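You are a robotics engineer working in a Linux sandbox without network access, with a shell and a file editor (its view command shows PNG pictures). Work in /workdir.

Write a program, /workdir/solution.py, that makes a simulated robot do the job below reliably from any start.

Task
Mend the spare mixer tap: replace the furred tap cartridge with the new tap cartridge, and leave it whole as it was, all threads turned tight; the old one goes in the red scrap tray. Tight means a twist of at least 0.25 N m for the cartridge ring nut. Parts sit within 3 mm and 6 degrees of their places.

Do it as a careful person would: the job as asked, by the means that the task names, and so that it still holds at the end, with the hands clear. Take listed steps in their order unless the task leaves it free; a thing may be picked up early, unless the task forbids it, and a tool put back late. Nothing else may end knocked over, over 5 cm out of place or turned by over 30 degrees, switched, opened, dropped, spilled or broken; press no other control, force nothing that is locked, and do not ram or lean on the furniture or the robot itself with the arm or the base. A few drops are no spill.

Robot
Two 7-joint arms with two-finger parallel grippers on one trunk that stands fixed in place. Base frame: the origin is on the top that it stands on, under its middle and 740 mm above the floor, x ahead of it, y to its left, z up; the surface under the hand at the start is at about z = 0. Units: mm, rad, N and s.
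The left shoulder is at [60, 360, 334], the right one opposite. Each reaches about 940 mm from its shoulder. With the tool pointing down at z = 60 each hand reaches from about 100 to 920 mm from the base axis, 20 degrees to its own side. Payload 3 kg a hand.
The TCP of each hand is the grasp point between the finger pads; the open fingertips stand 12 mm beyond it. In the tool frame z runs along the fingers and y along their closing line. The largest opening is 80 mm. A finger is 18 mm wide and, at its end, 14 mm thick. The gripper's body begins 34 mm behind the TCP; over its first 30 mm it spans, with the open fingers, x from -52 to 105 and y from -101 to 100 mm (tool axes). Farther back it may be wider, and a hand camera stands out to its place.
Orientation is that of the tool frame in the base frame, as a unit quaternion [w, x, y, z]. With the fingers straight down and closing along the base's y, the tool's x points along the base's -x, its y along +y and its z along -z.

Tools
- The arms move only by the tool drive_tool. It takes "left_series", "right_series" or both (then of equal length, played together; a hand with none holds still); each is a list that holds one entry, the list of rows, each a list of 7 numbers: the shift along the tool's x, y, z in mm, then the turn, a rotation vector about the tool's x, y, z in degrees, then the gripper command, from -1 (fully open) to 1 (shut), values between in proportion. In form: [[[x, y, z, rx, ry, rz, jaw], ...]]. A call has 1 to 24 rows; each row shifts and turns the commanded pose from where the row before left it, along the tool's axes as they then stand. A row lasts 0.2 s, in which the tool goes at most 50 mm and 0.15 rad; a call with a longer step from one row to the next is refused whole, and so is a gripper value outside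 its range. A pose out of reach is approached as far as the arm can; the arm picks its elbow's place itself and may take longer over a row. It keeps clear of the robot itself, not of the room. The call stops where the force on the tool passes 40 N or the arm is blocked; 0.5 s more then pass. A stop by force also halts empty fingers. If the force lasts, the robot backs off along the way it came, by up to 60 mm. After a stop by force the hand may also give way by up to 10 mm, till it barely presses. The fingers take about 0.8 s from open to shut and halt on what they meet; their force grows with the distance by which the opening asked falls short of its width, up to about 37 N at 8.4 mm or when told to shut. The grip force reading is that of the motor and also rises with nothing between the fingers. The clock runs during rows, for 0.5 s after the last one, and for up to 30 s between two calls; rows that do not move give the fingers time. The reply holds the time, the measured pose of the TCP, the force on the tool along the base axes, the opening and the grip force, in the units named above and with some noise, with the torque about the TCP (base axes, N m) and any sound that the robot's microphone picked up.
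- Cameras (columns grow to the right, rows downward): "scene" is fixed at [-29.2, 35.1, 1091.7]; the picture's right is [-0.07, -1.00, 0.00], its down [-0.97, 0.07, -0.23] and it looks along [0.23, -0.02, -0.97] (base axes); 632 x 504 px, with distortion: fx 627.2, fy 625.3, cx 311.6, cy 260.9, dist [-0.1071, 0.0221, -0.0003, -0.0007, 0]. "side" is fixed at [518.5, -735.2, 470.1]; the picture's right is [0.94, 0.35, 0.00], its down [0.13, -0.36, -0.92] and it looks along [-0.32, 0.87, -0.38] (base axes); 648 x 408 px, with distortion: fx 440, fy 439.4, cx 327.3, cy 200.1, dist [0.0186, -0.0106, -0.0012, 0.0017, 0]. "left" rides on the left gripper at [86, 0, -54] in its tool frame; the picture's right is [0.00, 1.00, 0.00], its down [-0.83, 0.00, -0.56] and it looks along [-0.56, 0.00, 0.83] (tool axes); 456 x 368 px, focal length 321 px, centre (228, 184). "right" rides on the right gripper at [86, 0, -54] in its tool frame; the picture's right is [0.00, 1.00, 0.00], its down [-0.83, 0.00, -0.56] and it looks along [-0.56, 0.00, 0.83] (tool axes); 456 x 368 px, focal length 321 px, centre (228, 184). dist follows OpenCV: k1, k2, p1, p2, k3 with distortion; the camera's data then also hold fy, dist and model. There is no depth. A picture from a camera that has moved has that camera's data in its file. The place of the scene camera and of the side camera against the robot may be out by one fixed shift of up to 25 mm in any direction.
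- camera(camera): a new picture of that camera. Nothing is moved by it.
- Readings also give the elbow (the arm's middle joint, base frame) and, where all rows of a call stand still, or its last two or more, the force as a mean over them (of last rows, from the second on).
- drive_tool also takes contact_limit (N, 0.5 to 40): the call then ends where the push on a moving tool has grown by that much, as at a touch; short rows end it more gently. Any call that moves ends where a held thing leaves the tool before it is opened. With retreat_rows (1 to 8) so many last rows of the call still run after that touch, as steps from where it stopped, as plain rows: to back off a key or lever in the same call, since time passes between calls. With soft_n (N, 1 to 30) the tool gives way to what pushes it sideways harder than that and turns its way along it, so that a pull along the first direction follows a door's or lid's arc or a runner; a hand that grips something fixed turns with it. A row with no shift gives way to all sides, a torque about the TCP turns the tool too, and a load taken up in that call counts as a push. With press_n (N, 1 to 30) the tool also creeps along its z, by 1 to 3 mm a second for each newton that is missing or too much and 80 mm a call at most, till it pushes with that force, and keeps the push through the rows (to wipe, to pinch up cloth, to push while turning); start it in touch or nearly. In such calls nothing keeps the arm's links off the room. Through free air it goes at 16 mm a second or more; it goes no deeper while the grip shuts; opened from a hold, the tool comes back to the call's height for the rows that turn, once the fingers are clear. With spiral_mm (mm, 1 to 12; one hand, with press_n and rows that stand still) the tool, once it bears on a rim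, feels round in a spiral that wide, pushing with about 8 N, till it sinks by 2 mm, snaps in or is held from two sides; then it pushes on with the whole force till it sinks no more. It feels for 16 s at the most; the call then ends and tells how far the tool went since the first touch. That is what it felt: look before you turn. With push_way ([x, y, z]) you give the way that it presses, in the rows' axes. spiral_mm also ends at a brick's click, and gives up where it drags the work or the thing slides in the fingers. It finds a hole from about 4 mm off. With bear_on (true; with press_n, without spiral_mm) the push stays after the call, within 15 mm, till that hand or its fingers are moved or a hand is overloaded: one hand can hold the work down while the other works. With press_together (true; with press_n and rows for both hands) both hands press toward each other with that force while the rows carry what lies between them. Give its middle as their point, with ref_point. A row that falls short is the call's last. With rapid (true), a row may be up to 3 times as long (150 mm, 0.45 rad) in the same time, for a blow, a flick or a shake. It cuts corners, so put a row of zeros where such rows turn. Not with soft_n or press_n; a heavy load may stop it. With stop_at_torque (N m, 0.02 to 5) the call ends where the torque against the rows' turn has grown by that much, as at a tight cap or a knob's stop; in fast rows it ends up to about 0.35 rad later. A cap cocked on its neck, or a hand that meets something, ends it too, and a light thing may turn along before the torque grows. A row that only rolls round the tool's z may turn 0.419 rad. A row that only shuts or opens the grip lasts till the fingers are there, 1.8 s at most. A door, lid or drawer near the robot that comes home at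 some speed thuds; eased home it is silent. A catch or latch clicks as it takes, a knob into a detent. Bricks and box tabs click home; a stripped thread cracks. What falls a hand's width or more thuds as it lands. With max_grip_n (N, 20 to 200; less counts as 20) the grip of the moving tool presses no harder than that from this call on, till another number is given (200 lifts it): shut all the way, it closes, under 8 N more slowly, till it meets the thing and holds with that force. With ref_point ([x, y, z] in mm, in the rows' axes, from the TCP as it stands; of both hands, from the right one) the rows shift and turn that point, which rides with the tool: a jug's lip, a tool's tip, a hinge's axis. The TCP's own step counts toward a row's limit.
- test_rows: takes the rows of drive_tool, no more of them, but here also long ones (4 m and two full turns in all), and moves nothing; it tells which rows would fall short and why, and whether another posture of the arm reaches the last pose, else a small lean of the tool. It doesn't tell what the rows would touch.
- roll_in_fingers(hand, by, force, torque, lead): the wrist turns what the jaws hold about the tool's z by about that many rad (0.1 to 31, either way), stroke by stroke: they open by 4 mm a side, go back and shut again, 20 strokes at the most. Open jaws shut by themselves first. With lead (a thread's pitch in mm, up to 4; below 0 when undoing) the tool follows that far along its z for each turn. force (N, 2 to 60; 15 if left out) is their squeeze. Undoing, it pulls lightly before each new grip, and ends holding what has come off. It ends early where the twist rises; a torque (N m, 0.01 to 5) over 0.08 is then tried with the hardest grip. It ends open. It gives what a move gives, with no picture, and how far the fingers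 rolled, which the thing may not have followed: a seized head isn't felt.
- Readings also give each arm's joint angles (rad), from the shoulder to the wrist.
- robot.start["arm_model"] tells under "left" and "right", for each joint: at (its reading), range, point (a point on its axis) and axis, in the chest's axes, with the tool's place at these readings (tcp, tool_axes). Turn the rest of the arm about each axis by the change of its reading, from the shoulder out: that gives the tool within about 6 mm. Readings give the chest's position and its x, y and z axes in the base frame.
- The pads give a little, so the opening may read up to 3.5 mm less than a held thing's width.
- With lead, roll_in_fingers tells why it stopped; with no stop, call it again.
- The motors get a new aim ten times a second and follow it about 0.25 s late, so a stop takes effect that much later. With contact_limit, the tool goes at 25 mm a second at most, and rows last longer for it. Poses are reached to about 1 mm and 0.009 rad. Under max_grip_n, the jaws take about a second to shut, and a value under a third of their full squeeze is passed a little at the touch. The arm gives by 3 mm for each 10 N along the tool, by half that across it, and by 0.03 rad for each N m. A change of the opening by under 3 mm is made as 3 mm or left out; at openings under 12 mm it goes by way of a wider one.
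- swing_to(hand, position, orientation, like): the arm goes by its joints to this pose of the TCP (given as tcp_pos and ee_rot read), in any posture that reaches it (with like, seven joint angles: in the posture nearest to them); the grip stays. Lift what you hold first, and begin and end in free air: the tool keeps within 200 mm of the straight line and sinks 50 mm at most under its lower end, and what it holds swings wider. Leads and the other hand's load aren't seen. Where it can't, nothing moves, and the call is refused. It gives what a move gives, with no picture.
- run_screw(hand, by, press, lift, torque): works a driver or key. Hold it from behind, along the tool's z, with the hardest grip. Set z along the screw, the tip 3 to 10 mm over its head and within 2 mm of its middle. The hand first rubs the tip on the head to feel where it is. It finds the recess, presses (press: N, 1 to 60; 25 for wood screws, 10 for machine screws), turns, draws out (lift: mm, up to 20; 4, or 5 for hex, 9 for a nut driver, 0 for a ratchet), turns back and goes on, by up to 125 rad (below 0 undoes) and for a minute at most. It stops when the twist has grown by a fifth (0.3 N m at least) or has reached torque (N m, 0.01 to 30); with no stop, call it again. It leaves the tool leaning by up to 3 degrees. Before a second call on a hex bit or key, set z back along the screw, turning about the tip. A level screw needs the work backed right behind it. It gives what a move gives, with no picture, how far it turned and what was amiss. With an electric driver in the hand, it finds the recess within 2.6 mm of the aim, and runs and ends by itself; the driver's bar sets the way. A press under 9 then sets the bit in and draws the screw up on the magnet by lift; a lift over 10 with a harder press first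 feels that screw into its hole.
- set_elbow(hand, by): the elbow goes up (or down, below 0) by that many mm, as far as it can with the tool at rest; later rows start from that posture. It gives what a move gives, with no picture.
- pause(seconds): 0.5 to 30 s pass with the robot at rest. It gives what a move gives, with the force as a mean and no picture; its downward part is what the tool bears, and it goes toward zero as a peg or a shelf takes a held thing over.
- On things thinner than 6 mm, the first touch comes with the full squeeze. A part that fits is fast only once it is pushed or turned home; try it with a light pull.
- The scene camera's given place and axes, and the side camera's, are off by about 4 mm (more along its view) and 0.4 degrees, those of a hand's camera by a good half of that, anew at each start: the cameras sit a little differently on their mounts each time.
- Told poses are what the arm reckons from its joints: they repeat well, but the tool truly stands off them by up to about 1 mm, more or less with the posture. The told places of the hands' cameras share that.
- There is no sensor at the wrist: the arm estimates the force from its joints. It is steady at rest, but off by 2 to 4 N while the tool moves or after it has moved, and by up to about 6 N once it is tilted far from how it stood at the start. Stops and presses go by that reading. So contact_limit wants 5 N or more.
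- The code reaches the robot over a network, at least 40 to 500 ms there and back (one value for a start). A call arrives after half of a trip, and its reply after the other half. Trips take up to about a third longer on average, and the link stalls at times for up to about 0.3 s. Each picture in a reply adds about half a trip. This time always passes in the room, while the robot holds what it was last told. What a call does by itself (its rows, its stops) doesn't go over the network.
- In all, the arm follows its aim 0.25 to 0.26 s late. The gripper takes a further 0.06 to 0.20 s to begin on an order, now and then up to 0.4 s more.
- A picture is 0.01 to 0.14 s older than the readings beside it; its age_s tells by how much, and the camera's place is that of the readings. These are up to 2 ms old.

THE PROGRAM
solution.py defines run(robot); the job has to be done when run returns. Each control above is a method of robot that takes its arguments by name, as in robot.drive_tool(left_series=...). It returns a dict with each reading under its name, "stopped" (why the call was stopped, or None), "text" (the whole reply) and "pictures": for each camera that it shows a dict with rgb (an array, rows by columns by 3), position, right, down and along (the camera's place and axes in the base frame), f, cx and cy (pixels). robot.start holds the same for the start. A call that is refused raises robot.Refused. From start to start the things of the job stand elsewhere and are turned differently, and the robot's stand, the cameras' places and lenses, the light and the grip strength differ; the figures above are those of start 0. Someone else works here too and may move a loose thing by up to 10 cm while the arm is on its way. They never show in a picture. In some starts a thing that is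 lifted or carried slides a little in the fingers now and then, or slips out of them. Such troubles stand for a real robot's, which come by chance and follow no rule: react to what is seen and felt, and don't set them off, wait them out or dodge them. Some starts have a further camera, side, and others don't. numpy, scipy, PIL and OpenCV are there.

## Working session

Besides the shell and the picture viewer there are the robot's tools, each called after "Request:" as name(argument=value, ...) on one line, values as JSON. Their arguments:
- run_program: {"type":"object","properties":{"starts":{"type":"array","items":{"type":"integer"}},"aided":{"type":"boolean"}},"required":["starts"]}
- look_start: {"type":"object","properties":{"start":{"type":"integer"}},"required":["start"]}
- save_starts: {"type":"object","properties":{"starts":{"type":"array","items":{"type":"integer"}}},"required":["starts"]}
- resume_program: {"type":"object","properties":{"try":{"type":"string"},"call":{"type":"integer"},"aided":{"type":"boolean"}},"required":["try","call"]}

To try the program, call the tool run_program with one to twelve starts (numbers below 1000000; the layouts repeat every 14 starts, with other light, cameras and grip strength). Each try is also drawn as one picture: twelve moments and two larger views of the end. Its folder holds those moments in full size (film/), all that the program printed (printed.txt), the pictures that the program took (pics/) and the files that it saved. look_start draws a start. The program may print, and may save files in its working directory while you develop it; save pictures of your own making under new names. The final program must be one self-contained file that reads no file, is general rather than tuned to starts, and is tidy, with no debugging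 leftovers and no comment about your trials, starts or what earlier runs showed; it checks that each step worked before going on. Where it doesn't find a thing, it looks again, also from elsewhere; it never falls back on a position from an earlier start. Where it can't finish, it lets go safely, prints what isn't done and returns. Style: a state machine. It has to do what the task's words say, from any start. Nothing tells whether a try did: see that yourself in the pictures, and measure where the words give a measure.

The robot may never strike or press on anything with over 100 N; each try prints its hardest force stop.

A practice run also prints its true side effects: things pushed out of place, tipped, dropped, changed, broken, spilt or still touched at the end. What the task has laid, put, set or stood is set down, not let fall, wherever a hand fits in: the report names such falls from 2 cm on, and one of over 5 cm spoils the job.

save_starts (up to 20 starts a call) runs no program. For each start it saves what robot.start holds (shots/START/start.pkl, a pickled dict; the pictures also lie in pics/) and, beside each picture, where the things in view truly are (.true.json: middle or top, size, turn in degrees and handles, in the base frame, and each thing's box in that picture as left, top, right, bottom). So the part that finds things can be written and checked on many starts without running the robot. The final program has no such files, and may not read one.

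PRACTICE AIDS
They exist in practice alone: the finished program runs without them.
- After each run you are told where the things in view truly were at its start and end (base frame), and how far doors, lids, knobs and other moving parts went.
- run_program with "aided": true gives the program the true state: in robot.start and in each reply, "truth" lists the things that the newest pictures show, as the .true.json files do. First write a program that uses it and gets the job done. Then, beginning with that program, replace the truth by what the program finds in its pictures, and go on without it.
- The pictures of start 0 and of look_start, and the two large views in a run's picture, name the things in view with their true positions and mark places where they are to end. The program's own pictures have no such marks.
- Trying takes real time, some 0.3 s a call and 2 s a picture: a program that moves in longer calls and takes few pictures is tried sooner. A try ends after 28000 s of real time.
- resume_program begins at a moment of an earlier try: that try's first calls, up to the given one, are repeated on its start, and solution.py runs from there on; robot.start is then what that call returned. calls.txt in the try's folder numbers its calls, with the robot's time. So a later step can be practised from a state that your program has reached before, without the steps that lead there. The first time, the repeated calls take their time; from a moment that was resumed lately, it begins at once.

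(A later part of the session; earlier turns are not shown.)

Request:
run_program(starts=[99,100,101,102,103,104,105,106,107,108,109,111], aided=false)

```text
start 99: the program ran to its end; ended at 510 s after 339 calls; force stops 0; side effects: none; picture: runs/058_start99/film.png
truly, at the start (base frame, mm): new tap cartridge middle [250.0, 476.0, 34.0], turned -90.0 degrees; cartridge ring nut middle [354.0, 339.0, 96.0], turned 135.0 degrees; mixer lever middle [377.0, 363.0, 129.0], turned 135.0 degrees; furred tap cartridge middle [354.0, 339.0, 95.0], turned 135.0 degrees; scrap dish top [162.0, 190.0, 4.0], turned 37.0 degrees; leaflet middle [380.0, 26.0, 133.0], turned -134.0 degrees; hobby tool box lid middle [901.0, 287.0, 167.0], turned to -0.0 degrees (shut 0.0, open 105.0)
truly, at the end (base frame, mm): new tap cartridge middle [354.0, 340.0, 95.0], turned -142.0 degrees; cartridge ring nut middle [354.0, 339.0, 96.0], turned -111.0 degrees; mixer lever middle [377.0, 363.0, 129.0], turned 135.0 degrees; furred tap cartridge middle [170.0, 207.0, 38.0], turned 74.0 degrees; scrap dish top [162.0, 190.0, 4.0], turned 37.0 degrees; leaflet middle [380.0, 26.0, 133.0], turned -134.0 degrees; third socket switch middle [356.0, -434.0, 287.0], turned to -7.0 degrees (shut -7.0, open 7.0); fourth socket switch middle [335.0, -455.0, 287.0], turned to 7.0 degrees (shut -7.0, open 7.0)
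truly, parts that move: hobby tool box lid turns from 0 (shut) to 105 (open) degrees: -0 at the start, -0 to -0 on the way, -0 at the end; third socket switch turns from -7 (shut) to 7 (open) degrees: -7 at the start, -7 to -7 on the way, -7 at the end; fourth socket switch turns from -7 (shut) to 7 (open) degrees: 7 at the start, 7 to 7 on the way, 7 at the end
The tap has its new cartridge, and the old one is in the scrap tray.

start 100: the program ran to its end; ended at 647 s after 400 calls; force stops 0; side effects: none; picture: runs/058_start100/film.png
truly, at the start (base frame, mm): new tap cartridge middle [336.0, 303.0, 34.0], turned -82.0 degrees; cartridge ring nut middle [210.0, 290.0, 96.0], turned 180.0 degrees; mixer lever middle [210.0, 324.0, 129.0], turned 180.0 degrees; scrap dish top [205.0, -210.0, 4.0], turned -90.0 degrees; leaflet middle [547.0, 103.0, 133.0], turned -82.0 degrees; hobby tool box lid middle [634.0, 640.0, 167.0], turned to -0.0 degrees (shut 0.0, open 105.0); hobby tool box middle [635.0, 640.0, 62.0], turned -90.0 degrees; third socket switch middle [758.0, -255.0, 287.0], turned to -7.0 degrees (shut -7.0, open 7.0)
truly, at the end (base frame, mm): new tap cartridge middle [210.0, 291.0, 95.0], turned -156.0 degrees; cartridge ring nut middle [210.0, 290.0, 96.0], turned -133.0 degrees; mixer lever middle [210.0, 324.0, 130.0], turned -180.0 degrees; furred tap cartridge middle [198.0, -218.0, 38.0], turned 118.0 degrees; scrap dish top [205.0, -210.0, 4.0], turned -90.0 degrees; fourth socket switch middle [758.0, -285.0, 287.0], turned to 7.0 degrees (shut -7.0, open 7.0); third socket switch middle [758.0, -255.0, 287.0], turned to -7.0 degrees (shut -7.0, open 7.0)
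truly, parts that move: hobby tool box lid turns from 0 (shut) to 105 (open) degrees: -0 at the start, -0 to -0 on the way, -0 at the end; third socket switch turns from -7 (shut) to 7 (open) degrees: -7 at the start, -7 to -7 on the way, -7 at the end; fourth socket switch turns from -7 (shut) to 7 (open) degrees: 7 at the start, 7 to 7 on the way, 7 at the end
Looking for the ring nut.
The tap has its new cartridge, and the old one is in the scrap tray.

start 101: the program ran to its end; ended at 648 s after 390 calls; force stops 0; side effects: none; picture: runs/058_start101/film.png
truly, at the start (base frame, mm): new tap cartridge middle [148.0, 132.0, 34.0], turned -26.0 degrees; cartridge ring nut middle [210.0, 290.0, 96.0], turned 180.0 degrees; mixer lever middle [210.0, 324.0, 129.0], turned 180.0 degrees; scrap dish top [205.0, -210.0, 4.0], turned -90.0 degrees; leaflet middle [515.0, 194.0, 133.0], turned -78.0 degrees; hobby tool box lid middle [634.0, 640.0, 167.0], turned to -0.0 degrees (shut 0.0, open 105.0); third socket switch middle [758.0, -255.0, 287.0], turned to -7.0 degrees (shut -7.0, open 7.0); fourth socket switch middle [758.0, -285.0, 287.0], turned to 7.0 degrees (shut -7.0, open 7.0); hobby tool box middle [635.0, 640.0, 62.0], turned -90.0 degrees
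truly, at the end (base frame, mm): new tap cartridge middle [211.0, 290.0, 95.0], turned 18.0 degrees; cartridge ring nut middle [210.0, 290.0, 96.0], turned -135.0 degrees; mixer lever middle [210.0, 324.0, 129.0], turned 180.0 degrees; furred tap cartridge middle [196.0, -219.0, 38.0], turned 98.0 degrees; scrap dish top [205.0, -210.0, 4.0], turned -90.0 degrees; fourth socket switch middle [758.0, -285.0, 287.0], turned to 7.0 degrees (shut -7.0, open 7.0); third socket switch middle [758.0, -255.0, 287.0], turned to -7.0 degrees (shut -7.0, open 7.0)
truly, parts that move: hobby tool box lid turns from 0 (shut) to 105 (open) degrees: -0 at the start, -0 to -0 on the way, -0 at the end; third socket switch turns from -7 (shut) to 7 (open) degrees: -7 at the start, -7 to -7 on the way, -7 at the end; fourth socket switch turns from -7 (shut) to 7 (open) degrees: 7 at the start, 7 to 7 on the way, 7 at the end
fetch: the part has slipped
Looking for the new cartridge.
The tap has its new cartridge, and the old one is in the scrap tray.

start 102: the program ran to its end; ended at 807 s after 406 calls; force stops 0; side effects: none; picture: runs/058_start102/film.png
truly, at the start (base frame, mm): new tap cartridge middle [216.0, 175.0, 34.0], turned -125.0 degrees; cartridge ring nut middle [210.0, 290.0, 96.0], turned 180.0 degrees; mixer lever middle [210.0, 324.0, 129.0], turned 180.0 degrees; scrap dish top [205.0, -210.0, 4.0], turned -90.0 degrees; hobby tool box lid middle [634.0, 640.0, 167.0], turned to -0.0 degrees (shut 0.0, open 105.0); leaflet middle [576.0, 159.0, 133.0], turned -79.0 degrees; hobby tool box middle [635.0, 640.0, 62.0], turned -90.0 degrees
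truly, at the end (base frame, mm): new tap cartridge middle [210.0, 290.0, 95.0], turned -124.0 degrees; cartridge ring nut middle [210.0, 290.0, 96.0], turned -131.0 degrees; mixer lever middle [210.0, 324.0, 129.0], turned -179.0 degrees; furred tap cartridge middle [199.0, -216.0, 38.0], turned 115.0 degrees; scrap dish top [205.0, -210.0, 4.0], turned -90.0 degrees; fourth socket switch middle [758.0, -285.0, 287.0], turned to 7.0 degrees (shut -7.0, open 7.0); third socket switch middle [758.0, -255.0, 287.0], turned to -7.0 degrees (shut -7.0, open 7.0)
truly, parts that move: hobby tool box lid turns from 0 (shut) to 105 (open) degrees: -0 at the start, -0 to -0 on the way, -0 at the end; fourth socket switch turns from -7 (shut) to 7 (open) degrees: 7 at the start, 7 to 7 on the way, 7 at the end; third socket switch turns from -7 (shut) to 7 (open) degrees: -7 at the start, -7 to -7 on the way, -7 at the end
Looking for the new cartridge.
The tap has its new cartridge, and the old one is in the scrap tray.

start 103: the program ran to its end; ended at 602 s after 348 calls; force stops 0; side effects: none; picture: runs/058_start103/film.png
truly, at the start (base frame, mm): new tap cartridge middle [128.0, 31.0, 34.0], turned 96.0 degrees; cartridge ring nut middle [260.0, 240.0, 96.0], turned 180.0 degrees; mixer lever middle [260.0, 274.0, 129.0], turned 180.0 degrees; scrap dish top [255.0, -260.0, 4.0], turned -90.0 degrees; leaflet middle [632.0, 127.0, 133.0], turned -105.0 degrees; hobby tool box lid middle [684.0, 590.0, 167.0], turned to -0.0 degrees (shut 0.0, open 105.0); hobby tool box middle [685.0, 590.0, 62.0], turned -90.0 degrees
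truly, at the end (base frame, mm): new tap cartridge middle [260.0, 240.0, 95.0], turned -68.0 degrees; cartridge ring nut middle [260.0, 240.0, 96.0], turned -84.0 degrees; mixer lever middle [260.0, 274.0, 129.0], turned 180.0 degrees; furred tap cartridge middle [248.0, -265.0, 38.0], turned 144.0 degrees; scrap dish top [255.0, -260.0, 4.0], turned -90.0 degrees; fourth socket switch middle [808.0, -335.0, 287.0], turned to 7.0 degrees (shut -7.0, open 7.0)
truly, parts that move: hobby tool box lid turns from 0 (shut) to 105 (open) degrees: -0 at the start, -0 to -0 on the way, -0 at the end; fourth socket switch turns from -7 (shut) to 7 (open) degrees: 7 at the start, 7 to 7 on the way, 7 at the end; third socket switch turns from -7 (shut) to 7 (open) degrees: -7 at the start, -7 to -7 on the way, -7 at the end
Looking for the new cartridge.
fetch: the fingers closed to 0 mm, not on the new cartridge
Looking for the ring nut.
The tap has its new cartridge, and the old one is in the scrap tray.

start 104: the program ran to its end; ended at 652 s after 302 calls; force stops 0; side effects: none; picture: runs/058_start104/film.png
truly, at the start (base frame, mm): new tap cartridge middle [193.0, -54.0, 34.0], turned -52.0 degrees; cartridge ring nut middle [260.0, 140.0, 96.0], turned -180.0 degrees; mixer lever middle [260.0, 174.0, 129.0], turned -180.0 degrees; scrap dish top [255.0, -360.0, 4.0], turned -90.0 degrees; third socket switch middle [809.0, -405.0, 287.0], turned to -7.0 degrees (shut -7.0, open 7.0); fourth socket switch middle [809.0, -435.0, 287.0], turned to 7.0 degrees (shut -7.0, open 7.0); hobby tool box lid middle [684.0, 490.0, 167.0], turned to -0.0 degrees (shut 0.0, open 105.0); leaflet middle [564.0, 37.0, 133.0], turned -98.0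 degrees; hobby tool box middle [685.0, 490.0, 62.0], turned -90.0 degrees
truly, at the end (base frame, mm): new tap cartridge middle [260.0, 140.0, 95.0], turned -112.0 degrees; cartridge ring nut middle [260.0, 140.0, 96.0], turned -61.0 degrees; mixer lever middle [261.0, 174.0, 129.0], turned 179.0 degrees; furred tap cartridge middle [245.0, -359.0, 38.0], turned 73.0 degrees; scrap dish top [255.0, -360.0, 4.0], turned -90.0 degrees; fourth socket switch middle [809.0, -435.0, 287.0], turned to 7.0 degrees (shut -7.0, open 7.0); third socket switch middle [809.0, -405.0, 287.0], turned to -7.0 degrees (shut -7.0, open 7.0)
truly, parts that move: third socket switch turns from -7 (shut) to 7 (open) degrees: -7 at the start, -7 to -7 on the way, -7 at the end; fourth socket switch turns from -7 (shut) to 7 (open) degrees: 7 at the start, 7 to 7 on the way, 7 at the end; hobby tool box lid turns from 0 (shut) to 105 (open) degrees: -0 at the start, -0 to -0 on the way, -0 at the end
The tap has its new cartridge, and the old one is in the scrap tray.

start 105: the program ran to its end; ended at 538 s after 297 calls; force stops 0; side effects: none; picture: runs/058_start105/film.png
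truly, at the start (base frame, mm): new tap cartridge middle [103.0, 79.0, 34.0], turned 28.0 degrees; cartridge ring nut middle [260.0, 140.0, 96.0], turned -180.0 degrees; mixer lever middle [260.0, 174.0, 129.0], turned -180.0 degrees; scrap dish top [255.0, -360.0, 4.0], turned -90.0 degrees; hobby tool box lid middle [684.0, 490.0, 167.0], turned to -0.0 degrees (shut 0.0, open 105.0); leaflet middle [553.0, -47.0, 133.0], turned -87.0 degrees; hobby tool box middle [685.0, 490.0, 62.0], turned -90.0 degrees
truly, at the end (base frame, mm): new tap cartridge middle [259.0, 140.0, 95.0], turned -101.0 degrees; cartridge ring nut middle [260.0, 140.0, 97.0], turned -58.0 degrees; mixer lever middle [260.0, 174.0, 129.0], turned 180.0 degrees; furred tap cartridge middle [248.0, -350.0, 38.0], turned 115.0 degrees
truly, parts that move: hobby tool box lid turns from 0 (shut) to 105 (open) degrees: -0 at the start, -0 to -0 on the way, -0 at the end; fourth socket switch turns from -7 (shut) to 7 (open) degrees: 7 at the start, 7 to 7 on the way, 7 at the end
The tap has its new cartridge, and the old one is in the scrap tray.

start 106: the program ran to its end; ended at 550 s after 311 calls; force stops 0; side effects: none; picture: runs/058_start106/film.png
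truly, at the start (base frame, mm): new tap cartridge middle [138.0, 120.0, 34.0], turned 155.0 degrees; cartridge ring nut middle [260.0, 240.0, 96.0], turned -180.0 degrees; mixer lever middle [260.0, 274.0, 129.0], turned -180.0 degrees; scrap dish top [255.0, -260.0, 4.0], turned -90.0 degrees; leaflet middle [560.0, 53.0, 133.0], turned -83.0 degrees; hobby tool box lid middle [684.0, 590.0, 167.0], turned to -0.0 degrees (shut 0.0, open 105.0)
truly, at the end (base frame, mm): new tap cartridge middle [260.0, 240.0, 95.0], turned 155.0 degrees; cartridge ring nut middle [260.0, 240.0, 96.0], turned -73.0 degrees; mixer lever middle [260.0, 274.0, 129.0], turned -179.0 degrees; furred tap cartridge middle [251.0, -261.0, 38.0], turned 148.0 degrees; scrap dish top [255.0, -260.0, 4.0], turned -90.0 degrees; fourth socket switch middle [809.0, -335.0, 287.0], turned to 7.0 degrees (shut -7.0, open 7.0); third socket switch middle [809.0, -305.0, 287.0], turned to -7.0 degrees (shut -7.0, open 7.0)
truly, parts that move: hobby tool box lid turns from 0 (shut) to 105 (open) degrees: -0 at the start, -0 to -0 on the way, -0 at the end; third socket switch turns from -7 (shut) to 7 (open) degrees: -7 at the start, -7 to -7 on the way, -7 at the end; fourth socket switch turns from -7 (shut) to 7 (open) degrees: 7 at the start, 7 to 7 on the way, 7 at the end
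The tap has its new cartridge, and the old one is in the scrap tray.

start 107: the program ran to its end; ended at 533 s after 310 calls; force stops 0; side effects: none; picture: runs/058_start107/film.png
truly, at the start (base frame, mm): new tap cartridge middle [385.0, 228.0, 34.0], turned -133.0 degrees; cartridge ring nut middle [260.0, 140.0, 96.0], turned 180.0 degrees; mixer lever middle [260.0, 174.0, 129.0], turned 180.0 degrees; scrap dish top [185.0, -42.0, 4.0], turned -96.0 degrees; hobby tool box lid middle [684.0, 490.0, 167.0], turned to -0.0 degrees (shut 0.0, open 105.0); leaflet middle [619.0, 41.0, 133.0], turned -107.0 degrees; hobby tool box middle [685.0, 490.0, 62.0], turned -90.0 degrees
truly, at the end (base frame, mm): new tap cartridge middle [261.0, 140.0, 95.0], turned 123.0 degrees; cartridge ring nut middle [260.0, 140.0, 96.0], turned -69.0 degrees; mixer lever middle [260.0, 174.0, 129.0], turned -179.0 degrees; furred tap cartridge middle [189.0, -40.0, 38.0], turned -97.0 degrees; scrap dish top [185.0, -42.0, 4.0], turned -96.0 degrees; fourth socket switch middle [808.0, -435.0, 287.0], turned to 7.0 degrees (shut -7.0, open 7.0); third socket switch middle [808.0, -405.0, 287.0], turned to -7.0 degrees (shut -7.0, open 7.0)
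truly, parts that move: hobby tool box lid turns from 0 (shut) to 105 (open) degrees: -0 at the start, -0 to -0 on the way, -0 at the end; fourth socket switch turns from -7 (shut) to 7 (open) degrees: 7 at the start, 7 to 7 on the way, 7 at the end; third socket switch turns from -7 (shut) to 7 (open) degrees: -7 at the start, -7 to -7 on the way, -7 at the end
The tap has its new cartridge, and the old one is in the scrap tray.

start 108: the program ran to its end; ended at 540 s after 321 calls; force stops 0; side effects: none; picture: runs/058_start108/film.png
truly, at the start (base frame, mm): new tap cartridge middle [190.0, 71.0, 34.0], turned 102.0 degrees; cartridge ring nut middle [260.0, 240.0, 96.0], turned 180.0 degrees; mixer lever middle [260.0, 274.0, 129.0], turned 180.0 degrees; scrap dish top [255.0, -260.0, 4.0], turned -90.0 degrees; leaflet middle [551.0, 40.0, 133.0], turned -93.0 degrees; third socket switch middle [808.0, -305.0, 287.0], turned to -7.0 degrees (shut -7.0, open 7.0); fourth socket switch middle [808.0, -335.0, 287.0], turned to 7.0 degrees (shut -7.0, open 7.0); hobby tool box lid middle [684.0, 590.0, 167.0], turned to -0.0 degrees (shut 0.0, open 105.0)
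truly, at the end (base frame, mm): new tap cartridge middle [260.0, 240.0, 95.0], turned 105.0 degrees; cartridge ring nut middle [260.0, 240.0, 96.0], turned -58.0 degrees; mixer lever middle [260.0, 274.0, 129.0], turned -180.0 degrees; furred tap cartridge middle [250.0, -266.0, 38.0], turned 124.0 degrees; scrap dish top [255.0, -260.0, 4.0], turned -90.0 degrees; fourth socket switch middle [808.0, -335.0, 287.0], turned to 7.0 degrees (shut -7.0, open 7.0); third socket switch middle [808.0, -305.0, 287.0], turned to -7.0 degrees (shut -7.0, open 7.0)
truly, parts that move: third socket switch turns from -7 (shut) to 7 (open) degrees: -7 at the start, -7 to -7 on the way, -7 at the end; fourth socket switch turns from -7 (shut) to 7 (open) degrees: 7 at the start, 7 to 7 on the way, 7 at the end; hobby tool box lid turns from 0 (shut) to 105 (open) degrees: -0 at the start, -0 to -0 on the way, -0 at the end
Looking for the new cartridge.
The tap has its new cartridge, and the old one is in the scrap tray.

start 109: the program ran to its end; ended at 768 s after 416 calls; force stops 3, the hardest at 67 N; side effects: none; picture: runs/058_start109/film.png
truly, at the start (base frame, mm): new tap cartridge middle [280.0, 215.0, 34.0], turned -126.0 degrees; cartridge ring nut middle [354.0, 339.0, 96.0], turned 135.0 degrees; mixer lever middle [377.0, 363.0, 129.0], turned 135.0 degrees; scrap dish top [158.0, 157.0, 4.0], turned -112.0 degrees; leaflet middle [417.0, 32.0, 133.0], turned -151.0 degrees; hobby tool box lid middle [901.0, 287.0, 167.0], turned to -0.0 degrees (shut 0.0, open 105.0)
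truly, at the end (base frame, mm): cartridge ring nut middle [354.0, 339.0, 97.0], turned 140.0 degrees; mixer lever middle [378.0, 363.0, 130.0], turned 135.0 degrees; furred tap cartridge middle [159.0, 165.0, 38.0], turned 114.0 degrees; scrap dish top [158.0, 157.0, 4.0], turned -112.0 degrees; leaflet middle [417.0, 32.0, 133.0], turned -151.0 degrees; third socket switch middle [356.0, -434.0, 287.0], turned to -7.0 degrees (shut -7.0, open 7.0); fourth socket switch middle [335.0, -455.0, 287.0], turned to 7.0 degrees (shut -7.0, open 7.0)
truly, parts that move: hobby tool box lid turns from 0 (shut) to 105 (open) degrees: -0 at the start, -0 to -0 on the way, -0 at the end; third socket switch turns from -7 (shut) to 7 (open) degrees: -7 at the start, -7 to -7 on the way, -7 at the end; fourth socket switch turns from -7 (shut) to 7 (open) degrees: 7 at the start, 7 to 7 on the way, 7 at the end
unscrew: the left arm was stopped: stopped in row 3 (left hand): the force on the tool passed its limit at 43 N (the readings are from after the stop); the commanded pose is now the measured one
unscrew: the left arm was stopped: stopped in row 3 (left hand): the force on the tool passed its limit at 46 N (the readings are from after the stop); the commanded pose is now the measured one
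mount: the part has slipped
Looking for the ring nut.
Looking for the ring nut.
Looking for the ring nut.
tighten: the left arm was stopped: stopped in row 1 (left hand): the force on the tool passed its limit at 67 N (the readings are from after the stop); the commanded pose is now the measured one
The tap has its new cartridge, and the old one is in the scrap tray.

start 111: the program ran to its end; ended at 515 s after 320 calls; force stops 0; side effects: none; picture: runs/058_start111/film.png
truly, at the start (base frame, mm): new tap cartridge middle [131.0, 57.0, 34.0], turned -92.0 degrees; cartridge ring nut middle [210.0, 240.0, 96.0], turned 180.0 degrees; mixer lever middle [210.0, 274.0, 129.0], turned 180.0 degrees; scrap dish top [205.0, -260.0, 4.0], turned -90.0 degrees; hobby tool box lid middle [634.0, 590.0, 167.0], turned to -0.0 degrees (shut 0.0, open 105.0); leaflet middle [552.0, 52.0, 133.0], turned -94.0 degrees; hobby tool box middle [635.0, 590.0, 62.0], turned -90.0 degrees
truly, at the end (base frame, mm): new tap cartridge middle [210.0, 240.0, 95.0], turned 164.0 degrees; cartridge ring nut middle [210.0, 240.0, 96.0], turned 49.0 degrees; mixer lever middle [210.0, 274.0, 129.0], turned -179.0 degrees; furred tap cartridge middle [190.0, -265.0, 38.0], turned 103.0 degrees; scrap dish top [205.0, -260.0, 4.0], turned -90.0 degrees; fourth socket switch middle [758.0, -335.0, 287.0], turned to 7.0 degrees (shut -7.0, open 7.0)
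truly, parts that move: hobby tool box lid turns from 0 (shut) to 105 (open) degrees: -0 at the start, -0 to -0 on the way, -0 at the end; third socket switch turns from -7 (shut) to 7 (open) degrees: -7 at the start, -7 to -7 on the way, -7 at the end; fourth socket switch turns from -7 (shut) to 7 (open) degrees: 7 at the start, 7 to 7 on the way, 7 at the end
The tap has its new cartridge, and the old one is in the scrap tray.
```

```bash
cd /workdir; ls; ls dev dev/src; ls runs | tail -20; wc -l dev/src/*.py; cat dev/build.sh
```

```text
__pycache__
dev
pics
runs
shots
solution.py
start0
dev:
aft.py
build.sh
c.sh
calls.py
dbg.py
dims.pkl
dims2.pkl
drop.py
drop2.py
ed.py
hand.py
k1.py
kin.py
lever.pkl
lg.py
lib0.py
lib1.py
log.py
m1.png
m2.png
m3.png
mk_mounts.py
mont.py
mounts.pkl
mounts3.pkl
p.py
pr.sh
pv.py
rb.py
replay.py
s.sh
sh.py
snap.py
spoil.py
spoil2.py
src
src_v1
src_v2
src_v3
src_v4
src_v5
stub.py
t0.py
t1.py
t10.py
t11.py
t12.py
t13.py
t14.py
t15.py
t16.py
t17.py
t18.py
t19.py
t2.py
t20.py
t21.py
t22.py
t23.py
t24.py
t25.py
t26.py
t27.py
t28.py
t29.py
t3.py
t30.py
t31.py
t32.py
t33.py
t34.py
t35.py
t36.py
t37.py
t4.py
t40.py
t41.py
t42.py
t43.py
t44.py
t5.py
t6.py
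t7.py
t8.py
t9.py
x1.py
x2.py
x3.py
x4.py

dev/src:
a_head.py
b_view.py
c_survey.py
d_parts.py
e_motion.py
f_job.py
055_start79
055_start81
056_start55
056_start70
056_start72
056_start76
057_start76
057_start77
058_start100
058_start101
058_start102
058_start103
058_start104
058_start105
058_start106
058_start107
058_start108
058_start109
058_start111
058_start99
   99 dev/src/a_head.py
  118 dev/src/b_view.py
   85 dev/src/c_survey.py
  263 dev/src/d_parts.py
  485 dev/src/e_motion.py
  891 dev/src/f_job.py
 1941 total
#!/bin/bash
# build.sh [extra dev files...]
cd /workdir; cat dev/src/[a-y]_*.py > solution.py; for f in "$@"; do cat $f >> solution.py; done; python3 -m py_compile solution.py && wc -l solution.py
```

```bash
cd /workdir; cat dev/src/e_motion.py
```

```text
# ------------------------------------------------------------------------------------ motion

LAYERS = np.linspace(0, 275, 16)    # whatever is large and has not been seen past counts as this high
MARGIN = 22.0                       # by so much a large thing may be mapped too big
STIFFNESS = 2.3                     # N for each mm that the hand is held back along its fingers
MAST = [((0, 0, 0), (0, 0, 60), 45), ((-60, 0, 92), (50, 0, 92), 33), ((-10, 0, 100), (-190, 0, 1000), 24)]

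# The hand in the tool's axes: balls (x, y, z, radius), corners (x, z), and points of the fingers from their pads.
FINGERTIP = 12.3
HAND = np.array([(x, y, z, 27) for x in (-24, 8) for y in (-76, -38, 0, 38, 76) for z in (-60, -85)]
                + [(86, 0, -54, 22), (55, 0, -72, 16), (-46, 0, -48, 8)]
                + [(0, 0, z, 54) for z in (-130, -175, -220)], float)
TIP_CORNERS = np.array([(-9, FINGERTIP), (9, FINGERTIP)])
BODY_CORNERS = np.array([(-52, -44.5), (96, -49), (-52, -130)])
FINGERS = np.array(list(product((-9.5, 0, 9.5), (-22, -12, -1.5, 1.5, 12, 22), np.arange(13, -35, -4.0))))
CAMERA, CAMERA_AIM = np.array([86.0, 0.0, -54.0]), np.array([-0.62, 0.0, 0.78])
NO_LOAD = np.zeros((0, 4))

# Balls along the forearm: how far back from the wrist, how far inward, and their radius.
FOREARM = np.array([(0, 0, 56), (0, 78, 54), (75, 80, 45), (145, 50, 48), (215, 0, 58)], float)


def hang(corners, pitch):
    """How far the lowest of these corners of the hand is under the TCP."""
    pitch = np.radians(pitch)
    return (np.stack([np.sin(pitch), np.cos(pitch)], axis=-1) @ corners.T).max(axis=-1)


def least_height(pitch):
    """How low over a level surface the TCP may go."""
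    return max(hang(TIP_CORNERS, pitch), hang(BODY_CORNERS, pitch) + 4.5)


def straddles(pose, width, part, lie):
    """Tell whether the fingers, at this pose and so wide apart, are clear of the part."""
    fingers = lie.local(Lie.of_tool(pose).at(FINGERS + np.sign(FINGERS) * [0, width / 2, 0]))
    return not any(solid.holds(fingers).any() for solid in part.solids)


class Block:
    """An upright box with rounded corners; with no half length and half width, a cylinder."""

    def __init__(self, place, height, radius, heading=0.0, half=(0.0, 0.0)):
        self.middle, self.height, self.radius = point(place, 0), height, radius
        self.axes, self.half = level(heading + np.array([0.0, 90.0])), np.array(half, float)

    def corners(self):
        ways = level(np.arange(15, 360, 30.0))
        rim = self.middle + (np.sign(ways @ self.axes.T) * self.half) @ self.axes + self.radius * ways
        return np.vstack([rim, rim + self.height * UP])

    def distance(self, points):
        aside = np.linalg.norm(np.maximum(abs((points - self.middle) @ self.axes.T) - self.half, 0), axis=-1)
        return np.hypot(np.maximum(aside - self.radius, 0), np.maximum(points[..., 2] - self.height, 0))


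class Room:
    """What the hands must keep clear of."""

    def __init__(self):
        self.to_wall = np.zeros(GRID.shape[:2])
        self.to_clutter = np.zeros((len(LAYERS), *GRID.shape[:2]))
        self.things = {}        # name: blocks
        self.arms = []

    def columns(self):
        return MAST + [(point(arm.shoulder, 0), point(arm.shoulder, z), radius)
                       for arm in self.arms for z, radius in ((70, 82), (334, 60))]

    def map(self, overhead, close, small):
        """Map the large things and the walls. Space is free where a view shows the table through it."""
        def shows_table(view, z=0.0):
            return ndimage.binary_erosion(view.from_above(view.table, GRID + z * UP) > 0.5, iterations=1 + int(z / 100))

        def around(place, radius):
            return apart(GRID, place) < radius

        seen = np.any([shows_table(view) for view in overhead], axis=0)
        hidden = [(overhead[0].on_level(overhead[0].project(point(arm.shoulder, z)), 0), 110 + z / 6)
                  for arm in self.arms for z in range(0, 420, 30)]
        free = np.any([seen, GRID[..., 0] < 0] + [around(*patch) for patch in small + hidden], axis=0)
        solid = cv2.morphologyEx((~free).astype(np.uint8), cv2.MORPH_CLOSE, disc(3))
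        large = cv2.dilate(cv2.morphologyEx(solid, cv2.MORPH_OPEN, disc(90 / CELL)), disc(44 / CELL)) & solid
        empty = [np.any([large == 0] + [shows_table(view, z) for view in overhead + close], axis=0) for z in LAYERS]
        self.to_clutter = ndimage.distance_transform_edt(empty, sampling=(LAYERS[1], CELL, CELL))

        for view in close:
            seen |= shows_table(view) & around(view.origin, 1.3 * view.origin[2])
        inside = cv2.morphologyEx(seen.astype(np.uint8), cv2.MORPH_OPEN, disc(6)).astype(bool)
        for arm in self.arms:
            inside |= around(arm.shoulder, 170) | around(arm.home, 140)
        hull = cv2.convexHull(np.argwhere(inside)[:, ::-1].astype(np.int32))
        self.to_wall = ndimage.distance_transform_edt(cv2.fillConvexPoly(np.zeros_like(solid), hull, 1)) * CELL - 20

    def clearance(self, centres, radii, mover=None, ignore=()):
        """How far each of these balls is from the nearest obstacle, the table apart."""
        z = centres[..., 2]
        cells = np.array([z / LAYERS[1], *np.moveaxis((centres - GRID[0, 0])[..., :2] / CELL, -1, 0)])
        gap = np.hypot(ndimage.map_coordinates(self.to_clutter, cells, order=1, mode="nearest"),
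                       np.maximum(z - LAYERS[-1], 0)) + MARGIN * ("margin" in ignore)
        gap = np.minimum(gap, ndimage.map_coordinates(self.to_wall, cells[1:], order=1, mode="nearest"))
        for name, blocks in self.things.items():
            for block in () if name in ignore else blocks:
                gap = np.minimum(gap, block.distance(centres))
        limbs = [limb for arm in self.arms if arm is not mover and "arms" not in ignore for limb in arm.limbs()]
        for a, b, radius in self.columns() + limbs:
            gap = np.minimum(gap, distance_to_segment(centres, np.array(a, float), np.array(b, float)) - radius)
        return gap - radii


class Arm:
    """One arm: its reach, its way round obstacles, and the calls that move it."""

    UPPER, FORE, WRIST_BACK, WRIST_ASIDE = 326.6, 392.8, 207.0, 88.0
    SPAN = (196.0, 702.0)       # least and greatest distance from the shoulder to the wrist
    ROOMY, TIGHT = 16.0, 3.0    # the clearance wanted on the way, and the least at a grasp

    def __init__(self, robot, side, room):
        self.robot, self.side, self.room = robot, side, room
        self.reply = robot.start
        self.shoulder = np.array([60.0, 360.0 if side == "left" else -360.0, 334.0])
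        self.twist_middle = 45.0 if side == "right" else -45.0
        self.pose = np.zeros(5)                     # the commanded pose
        self.pose = self.home = self.measured()
        self.way_back = None                        # where its sweep out of the way began
        self.opening = 80.0                         # the commanded opening
        self.load = NO_LOAD                         # balls round the held part, in the tool's axes
        self.grip = 0.0                             # the opening at which that part is held
        self.latched = False                        # whether the last catch that it heard snapped in, or popped out
        self.barred = []                            # poses at which it has fallen short or met something
        self.mount = np.zeros(6)                    # the error of the hand camera's told place
        room.arms.append(self)

    # Readings.

    def call(self, control, **arguments):
        self.reply = getattr(self.robot, control)(**arguments)
        for sound in re.findall(r"\b(?:snap|pop)\b", self.reply["text"]):
            self.latched = sound == "snap"

    def read(self, name):
        return np.array(self.reply[f"{self.side}_{name}"], float)

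    def tool(self):
        return Lie(self.read("tcp_pos"), Rotation.from_quat(np.roll(self.read("ee_rot"), -1)).as_matrix())

    def measured(self):
        pose = pose_of(self.read("tcp_pos"), self.tool().axes)
        pose[3] = self.pose[3] + wrap(pose[3] - self.pose[3])
        return pose

    def force(self):
        return self.read("mean force" if f"{self.side}_mean force" in self.reply else "wrist_force")

    def look(self):
        return View(self.robot.camera(camera=self.side)["pictures"][self.side]).correct(self.mount)

    # The arm's shape, reckoned for the posture with the elbow up.

    def polar(self, pose):
        """Bearing and distance from the shoulder, height, twist of the wrist, and pitch."""
        away = pose[..., :3] - self.shoulder
        twist = wrap(pose[..., 3] - bearing(away) - self.twist_middle) + self.twist_middle
        return np.stack([bearing(away), np.hypot(away[..., 0], away[..., 1]), pose[..., 2], twist, pose[..., 4]], -1)

    def unpolar(self, polar):
        place = self.shoulder + level(polar[..., 0]) * polar[..., 1:2]
        return np.stack([place[..., 0], place[..., 1], polar[..., 2], polar[..., 0] + polar[..., 3], polar[..., 4]], -1)

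    def joints(self, poses):
        """The elbow, the wrist, and the margin of reach at these poses."""
        fingers = tool_axes(poses)[..., 2]
        flange = poses[..., :3] - self.WRIST_BACK * fingers
        across = level(bearing(flange - self.shoulder) + 90)
        aside = unit(np.cross(fingers, across))
        wrist = flange - self.WRIST_ASIDE * aside
        span = np.linalg.norm(wrist - self.shoulder, axis=-1, keepdims=True)
        toward = (wrist - self.shoulder) / span
        along = (self.UPPER ** 2 - self.FORE ** 2 + span ** 2) / (2 * span)
        upward = unit(UP - toward * toward[..., 2:])
        elbow = self.shoulder + along * toward + np.sqrt(np.maximum(self.UPPER ** 2 - along ** 2, 0)) * upward
        polar = self.polar(poses)
        forearm = unit(wrist - elbow)
        bend = np.degrees(np.arctan2((forearm * aside).sum(axis=-1), (forearm * fingers).sum(axis=-1)))
        skew = np.degrees(np.arcsin(abs((fingers * across).sum(axis=-1))))
        margins = [span[..., 0] - self.SPAN[0], self.SPAN[1] - span[..., 0],
                   1.5 * (bend + 19), 3 * (30 + np.clip(bend, 0, 45) / 3 - skew),
                   150 - abs(polar[..., 3] - self.twist_middle), 156 - abs(polar[..., 0])]
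        return elbow, wrist, np.min(margins, axis=0)

    def posture(self, pose):
        """The joint angles of the posture with the elbow up, near enough to choose it by."""
        elbow, wrist, _ = self.joints(pose)
        turn = bearing(wrist - self.shoulder)
        upper, fore, fingers = (np.degrees(np.arctan2(limb @ level(turn), limb[2])) for limb in
                                (elbow - self.shoulder, wrist - elbow, tool_axes(pose)[:, 2]))
        upper, fore, mirror = upper - 14.6, fore % 360 + 12.1, np.sign(self.twist_middle)
        twist = self.polar(pose)[3] + wrap(self.polar(pose)[0] - turn)
        return np.radians([mirror * turn, upper, 0, fore - upper, 0, wrap(fingers - fore), -mirror * twist])

    def limbs(self):
        elbow, wrist, _ = self.joints(self.pose)
        across, axes = level(self.polar(self.pose)[0] + 90), tool_axes(self.pose)
        palm = self.pose[:3] - 60 * axes[:, 2]
        return [(self.shoulder - 70 * across, self.shoulder + 70 * across, 52), (self.shoulder, elbow, 62),
                (elbow, wrist, 70), (wrist, palm, 70), (palm - 70 * axes[:, 1], palm + 70 * axes[:, 1], 60)]

    def clearance(self, poses, ignore=(), opening=None):
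        """The clearance of the hand, its load and the forearm at each pose; below 0 if out of reach."""
        half = (self.opening if opening is None else opening) / 2
        fingers = [(0, sign * (half + out), z, radius) for sign in (-1, 1)
                   for out, z, radius in ((8, 2, 11), (11, -12, 13), (14, -26, 15))]
        balls = np.vstack([HAND, fingers, self.load])
        elbow, wrist, reach = self.joints(poses)
        centres = poses[..., None, :3] + balls[:, :3] @ np.swapaxes(tool_axes(poses), -1, -2)
        inward = level(bearing(wrist - self.shoulder) + 2 * self.twist_middle)
        forearm = wrist[..., None, :] + FOREARM[:, :2] @ np.stack([unit(elbow - wrist), inward], axis=-2)
        gaps = self.room.clearance(np.concatenate([centres, forearm], axis=-2), np.r_[balls[:, 3], FOREARM[:, 2]],
                                   self, ignore)
        over_table = poses[..., 2] - hang(BODY_CORNERS, poses[..., 4])
        return np.where(reach < 0, reach - 100, np.minimum(gaps.min(axis=-1), over_table))

    # Planning.

    def cost(self, poses, back, ignore=(), opening=None):
        """What speaks against each pose, come to from so far back: little room, a folded arm, a twisted wrist."""
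        way = np.stack([backed_off(poses, distance) for distance in np.linspace(0, back, 3 if back else 1)])
        room = self.clearance(way, ignore, opening).min(axis=0)
        strain = np.maximum(30 - self.joints(poses)[2], 0) + abs(self.polar(poses)[..., 3]) / 20
        for pose in self.barred:
            strain += 50 * (apart(poses, pose) + abs(wrap(poses[..., 3:] - pose[3:])).sum(axis=-1) < 70)
        return np.where(room > self.TIGHT, strain - np.minimum(room, 40) / 2 - np.minimum(room, 15) + 35, np.inf)

    def routes(self, goal):
        """Free ways to the goal, the lowest first; each is a list of legs, each an array of poses."""
        a, b = self.polar(self.pose), self.polar(goal)
        ends = self.clearance(np.array([self.pose, goal]))
        wanted = min(self.ROOMY, ends.min() - 1)
        share = np.linspace(0, 1, 21)[:, None]
        early, late = np.clip(2.5 * share, 0, 1), np.clip(2.5 * share - 1.5, 0, 1)
        turns = [(share, share), (early, early), (late, late)]
        if abs(a[4] - b[4]) > 20:
            turns += [(early, late), (late, early)]
        low, high = sorted((a[2], b[2]))
        rises = (0, 25, 55, 90, 140, 200, 270, 340, -90, -180)
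        heights = [None] + [high + rise for rise in rises if high + rise >= low]
        for height, bulge, turn in product(heights, (0, 60, -60, 140, -140), turns):
            across = a + (b - a) * np.hstack([share, share, share, *turn])
            across[:, 1] += bulge * np.sin(np.pi * share[:, 0])
            if height is not None:
                across[:, 2] = height
            legs = [np.linspace(a, across[0], 9), across, np.linspace(across[-1], b, 9)]
            legs = [self.unpolar(leg) for leg in legs if np.ptp(leg, axis=0).max() > 0.01]
            way = np.vstack([goal, *legs])
            away = np.minimum(*(np.linalg.norm((way - end)[:, :3], axis=1) for end in (self.pose, goal)))
            if (self.clearance(way) >= np.maximum(wanted, np.minimum(away / 8 - 8, 7))).all():
                yield legs

    def series(self, poses, openings=None):
        poses = np.vstack([self.pose, poses])
        axes = tool_axes(poses)
        shifts = np.einsum("nij,ni->nj", axes[:-1], np.diff(poses[:, :3], axis=0))
        turns = Rotation.from_matrix(np.swapaxes(axes[:-1], 1, 2) @ axes[1:]).as_rotvec(degrees=True)
        grips = 1 - np.array(openings or [self.opening] * len(shifts)) / 40
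        return {f"{self.side}_series": [np.c_[shifts, turns, grips].tolist()]}

    def can_follow(self, poses):
        return not self.robot.test_rows(**self.series(poses)).get(f"{self.side} hand would fall short")

    def can_turn(self, start, end):
        """Tell whether the hand, now above the start, could turn to its yaw, go down to it and turn on to the end."""
        above = raised(start, self.pose[2] - start[2])
        turn = self.polar(start)[3] - self.polar(self.pose)[3]
        return self.can_follow([*np.linspace(above - [0, 0, 0, turn, 0], above, 4), *np.linspace(start, end, 4)])

    # Moving.

    def drive(self, poses, openings=None, **options):
        """Play these poses, one a row. Tells whether the call was stopped by a touch or a twist."""
        for first in range(0, len(poses), 24):
            batch = np.array(poses[first:first + 24])
            self.call("drive_tool", **self.series(batch, openings), **options)
            stopped = self.reply["stopped"] or ""
            short = "as far as the arm can" in self.reply["text"] or "arm near" in stopped
            self.pose = batch[-1]
            if stopped or short:
                self.pose = raised(self.measured(), -self.force()[2] / STIFFNESS)
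            if len(self.load) and self.read("opening") < self.grip - 3:
                raise Trouble("the part has slipped")
            if short or (stopped and not options) or "left the tool" in stopped:
                self.barred.append(batch[-1])
                kind = OutOfReach if short else Trouble
                raise kind(f"the {self.side} arm was stopped: {stopped or 'out of reach'}")
            if stopped:
                return True
        return False

    def steps(self, leg, step):
        """The leg cut into rows."""
        leg = np.vstack([self.pose, leg])
        leg[:, 3] = np.unwrap(leg[:, 3], period=360)
        change = np.diff(leg, axis=0)
        cost = np.maximum(np.linalg.norm(change[:, :3], axis=1) / step, np.hypot(change[:, 3], change[:, 4]) / 8)
        clock = np.r_[0, np.cumsum(cost + 1e-6)]
        ticks = np.linspace(0, clock[-1], int(np.ceil(clock[-1])) + 1)[1:]
        return np.stack([np.interp(ticks, clock, column) for column in leg.T], axis=1)

    def move(self, pose, step=20.0, rest=0, **options):
        """Go straight to the pose, and rest there for so many rows."""
        return self.drive([*self.steps([pose], step)] + [pose] * rest, **options)

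    def retreat(self, pose, **options):
        """Go straight toward the pose, as far as the arm can."""
        with suppress(OutOfReach):
            self.move(pose, **options)

    def travel(self, goal, then=()):
        """Go round the obstacles to the goal, if the arm can do that and then go on as told."""
        for _, legs in zip(range(5), self.routes(goal)):
            corners = [pose for leg in legs for pose in (leg[2::2] if len(leg) > 9 else leg[-1:])]
            if self.can_follow(corners + list(then) or [goal]):
                try:
                    for leg in legs:
                        self.drive(self.steps(leg, 25.0 if len(self.load) else 40.0))
                except OutOfReach:
                    return False
                return True
        return False

    def reach(self, poses, costs, back, onward=0.0):
        """Go and wait so far behind the best of these poses that the arm can go on to; return that pose."""
        poses = [poses[index] for index in np.argsort(costs)[:20] if np.isfinite(costs[index])]
        for _ in range(3):
            self.raise_elbow()
            for pose in poses:
                if self.travel(backed_off(pose, back), [raised(pose, onward)]):
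                    self.raise_elbow()
                    self.settle()
                    return pose
            if not poses or not self.make_room():
                break
        return None

    def make_room(self):
        """If the hand is hemmed in, go to a pose close by from which it can rise more freely."""
        shifts, share = (0, -50, 50), np.linspace(0, 1, 8)[:, None, None]
        changes = np.array(list(product(shifts, shifts, (0, 50), (0, -30, 30), (0, -self.pose[4], -20))))
        poses = self.pose + changes
        way = self.clearance(self.pose + share * changes)
        above = self.clearance(poses + share * np.outer(np.maximum(320 - poses[:, 2], 0), [0, 0, 1, 0, 0]))
        gains = np.minimum(above.min(axis=0), 25) - np.linalg.norm(changes, axis=1) / 20
        gains[way.min(axis=0) < min(way[0, 0], self.ROOMY) - 2] = -np.inf
        for index in np.argsort(-gains)[:10]:
            if gains[index] > gains[0] and self.can_follow([poses[index]]):
                self.move(poses[index], step=10)
                return True
        return False

    def settle(self, tolerance=1.1):
        """In free air: if the reckoned pose has drifted from the measured one, go to it anew."""
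        goal = self.pose
        for _ in range(2):
            error = self.measured() - goal
            if np.linalg.norm(error[:3]) > tolerance or abs(wrap(error[3:])).max() > 0.9:
                self.pose = self.measured()
                self.move(goal, rest=1)

    def jaws(self, *openings):
        """Take the fingers through these openings, one a row, and return the opening that they reach."""
        openings = np.clip(openings + openings[-1:], 0, 80).tolist()
        self.opening = openings[-1]
        self.drive([self.pose] * len(openings), openings)
        return float(self.read("opening"))

    def lower(self, pose):
        """Go down to the pose, the last of the way slowly, and stop at a touch."""
        near = raised(pose, np.clip(self.pose[2] - pose[2], 0, 9))
        rows = [*self.steps([near], 4), *np.linspace(near, pose, 6)[1:], pose, pose]
        self.drive(rows, contact_limit=9)

    def press(self, force, depth):
        """Push straight down with up to this force, but no more than so deep, or till a catch snaps in."""
        z = floor = self.measured()[2]
        while (push := self.force()[2]) < force - 2 and z > floor - depth and not self.latched:
            self.move(raised(self.pose, -min(0.7 * (force - push) + 1, 9) / STIFFNESS), step=2, rest=3)
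            sunk, z = z - self.measured()[2], self.measured()[2]
            if sunk < 0.4 and self.force()[2] < push + 1:
                break
        self.ease()

    def ease(self):
        """Take the push off what the hand bears on, without pulling at it."""
        z = self.measured()[2]
        for _ in range(3):
            if self.force()[2] > 6 and self.measured()[2] < z + 1:
                self.move(raised(self.pose, (self.force()[2] - 3) / STIFFNESS / 1.5), step=4, rest=2)
        self.pose = raised(self.measured(), -max(self.force()[2], 0) / STIFFNESS / 1.5)

    def feel_in(self):
        """Bear on a rim and feel round in a spiral, till what the hand holds sinks home."""
        self.drive([self.pose] * 3, press_n=12, spiral_mm=4)
        self.pose = self.measured()

    def roll(self, **options):
        """Let the wrist screw on what the fingers hold. Tells whether the twist rose to the torque asked."""
        wrist = self.read("joint angles")[6]
        self.call("roll_in_fingers", hand=self.side, **options)
        turned = np.degrees(self.read("joint angles")[6] - wrist)
        self.pose = self.pose - [0, 0, 0, np.sign(self.twist_middle) * turned, 0]
        self.pose, self.opening = self.measured(), float(self.read("opening"))
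        return "torque asked" in (self.reply["stopped"] or "")

    def untwist(self):
        """In free air: get back into the usual posture, if the wrist has been wound out of it."""
        self.raise_elbow()
        if abs(self.read("joint angles") - self.posture(self.pose)).max() > 0.8:
            if self.travel(raised(self.pose, max(330 - self.pose[2], 0))):
                self.swing(self.pose)

    def raise_elbow(self):
        rise = self.joints(self.pose)[0][2] - self.read("elbow")[2]
        if rise > 6:
            self.call("set_elbow", hand=self.side, by=float(rise + 10))

    def swing(self, pose):
        """Go to a pose in free air by the joints, into the posture with the elbow up."""
        turn = np.roll(Rotation.from_matrix(tool_axes(pose)).as_quat(), 1)
        try:
            self.call("swing_to", hand=self.side, position=pose[:3].tolist(), orientation=turn.tolist(),
                      like=self.posture(pose).tolist())
        except self.robot.Refused:
            return
        self.pose = pose
        if self.reply["stopped"]:
            raise Stuck(f"the {self.side} arm has met something: {self.reply['stopped']}")

    def aloft(self, turn):
        """The high pose in which the arm points this way; behind the robot it stretches its elbow away."""
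        distance = np.interp(np.abs(turn), (70, 110), (420, 490))
        return self.unpolar(np.stack(np.broadcast_arrays(turn, distance, 430.0, 0.0, 0.0), axis=-1))

    def sweep(self, turn):
        """Sweep round the shoulder till the arm points this way: slowly and by feel, as it may be unseen."""
        start = self.polar(self.pose)
        for end in np.linspace(start[0], turn, int(abs(turn - start[0]) // 50) + 2)[1:]:
            touched, arc = True, self.aloft(np.linspace(self.polar(self.pose)[0], end, 9))
            with suppress(OutOfReach):
                touched = self.drive(self.steps(arc[1:], 40.0), contact_limit=14)
            if touched:
                self.move(self.aloft(self.polar(self.pose)[0] - 8 * np.sign(turn - start[0])))
            self.swing(self.pose)
            if touched:
                return


class Hold(NamedTuple):
    """A part in the fingers, with its lie in the tool's axes."""
    part: Part
    lie: Lie

    @property
    def upright_pitch(self):
        """The pitch at which the part would be upright."""
        return wrap(20 - np.degrees(np.arctan2(self.lie.axes[0, 2], -self.lie.axes[2, 2]))) - 20

    def pose_for(self, place, z, yaw, pitch=None):
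        """The pose that has the part over the place, its lowest point at z; upright, if no pitch is given."""
        pose = pose_at(place, z, yaw, self.upright_pitch if pitch is None else pitch)
        lie = self.lie.out_of(Lie((0, 0, 0), tool_axes(pose)))
        pose[:3] -= point(lie.at(self.part.middle) if lie.tilt > 8 else lie.foot, self.part.lowest(lie))
        return pose

    def fall(self, pitch):
        """How far over a surface the part still is when the hand, at this pitch, can go no lower."""
        return max(least_height(pitch) - 1 - self.pose_for((0, 0), 0, 0, pitch)[2], 0)

    def best_pitch(self):
        """The pitch for putting the part down on its foot or else on its side, and what speaks against it."""
        def cost(pitch):
            tilt = abs(pitch - self.upright_pitch)
            steady = tilt < self.part.tipping or abs(tilt - 90) < 3 and self.part is not NUT
            return (tilt + 1.5 * self.fall(pitch) if steady and self.fall(pitch) < 36 else 200 + abs(pitch) / 10), pitch

        pitches = np.linspace(np.clip(self.upright_pitch, -91, 50), 0, 47 if abs(self.upright_pitch) > 20 else 3)
        return min(map(cost, pitches))[::-1]
```

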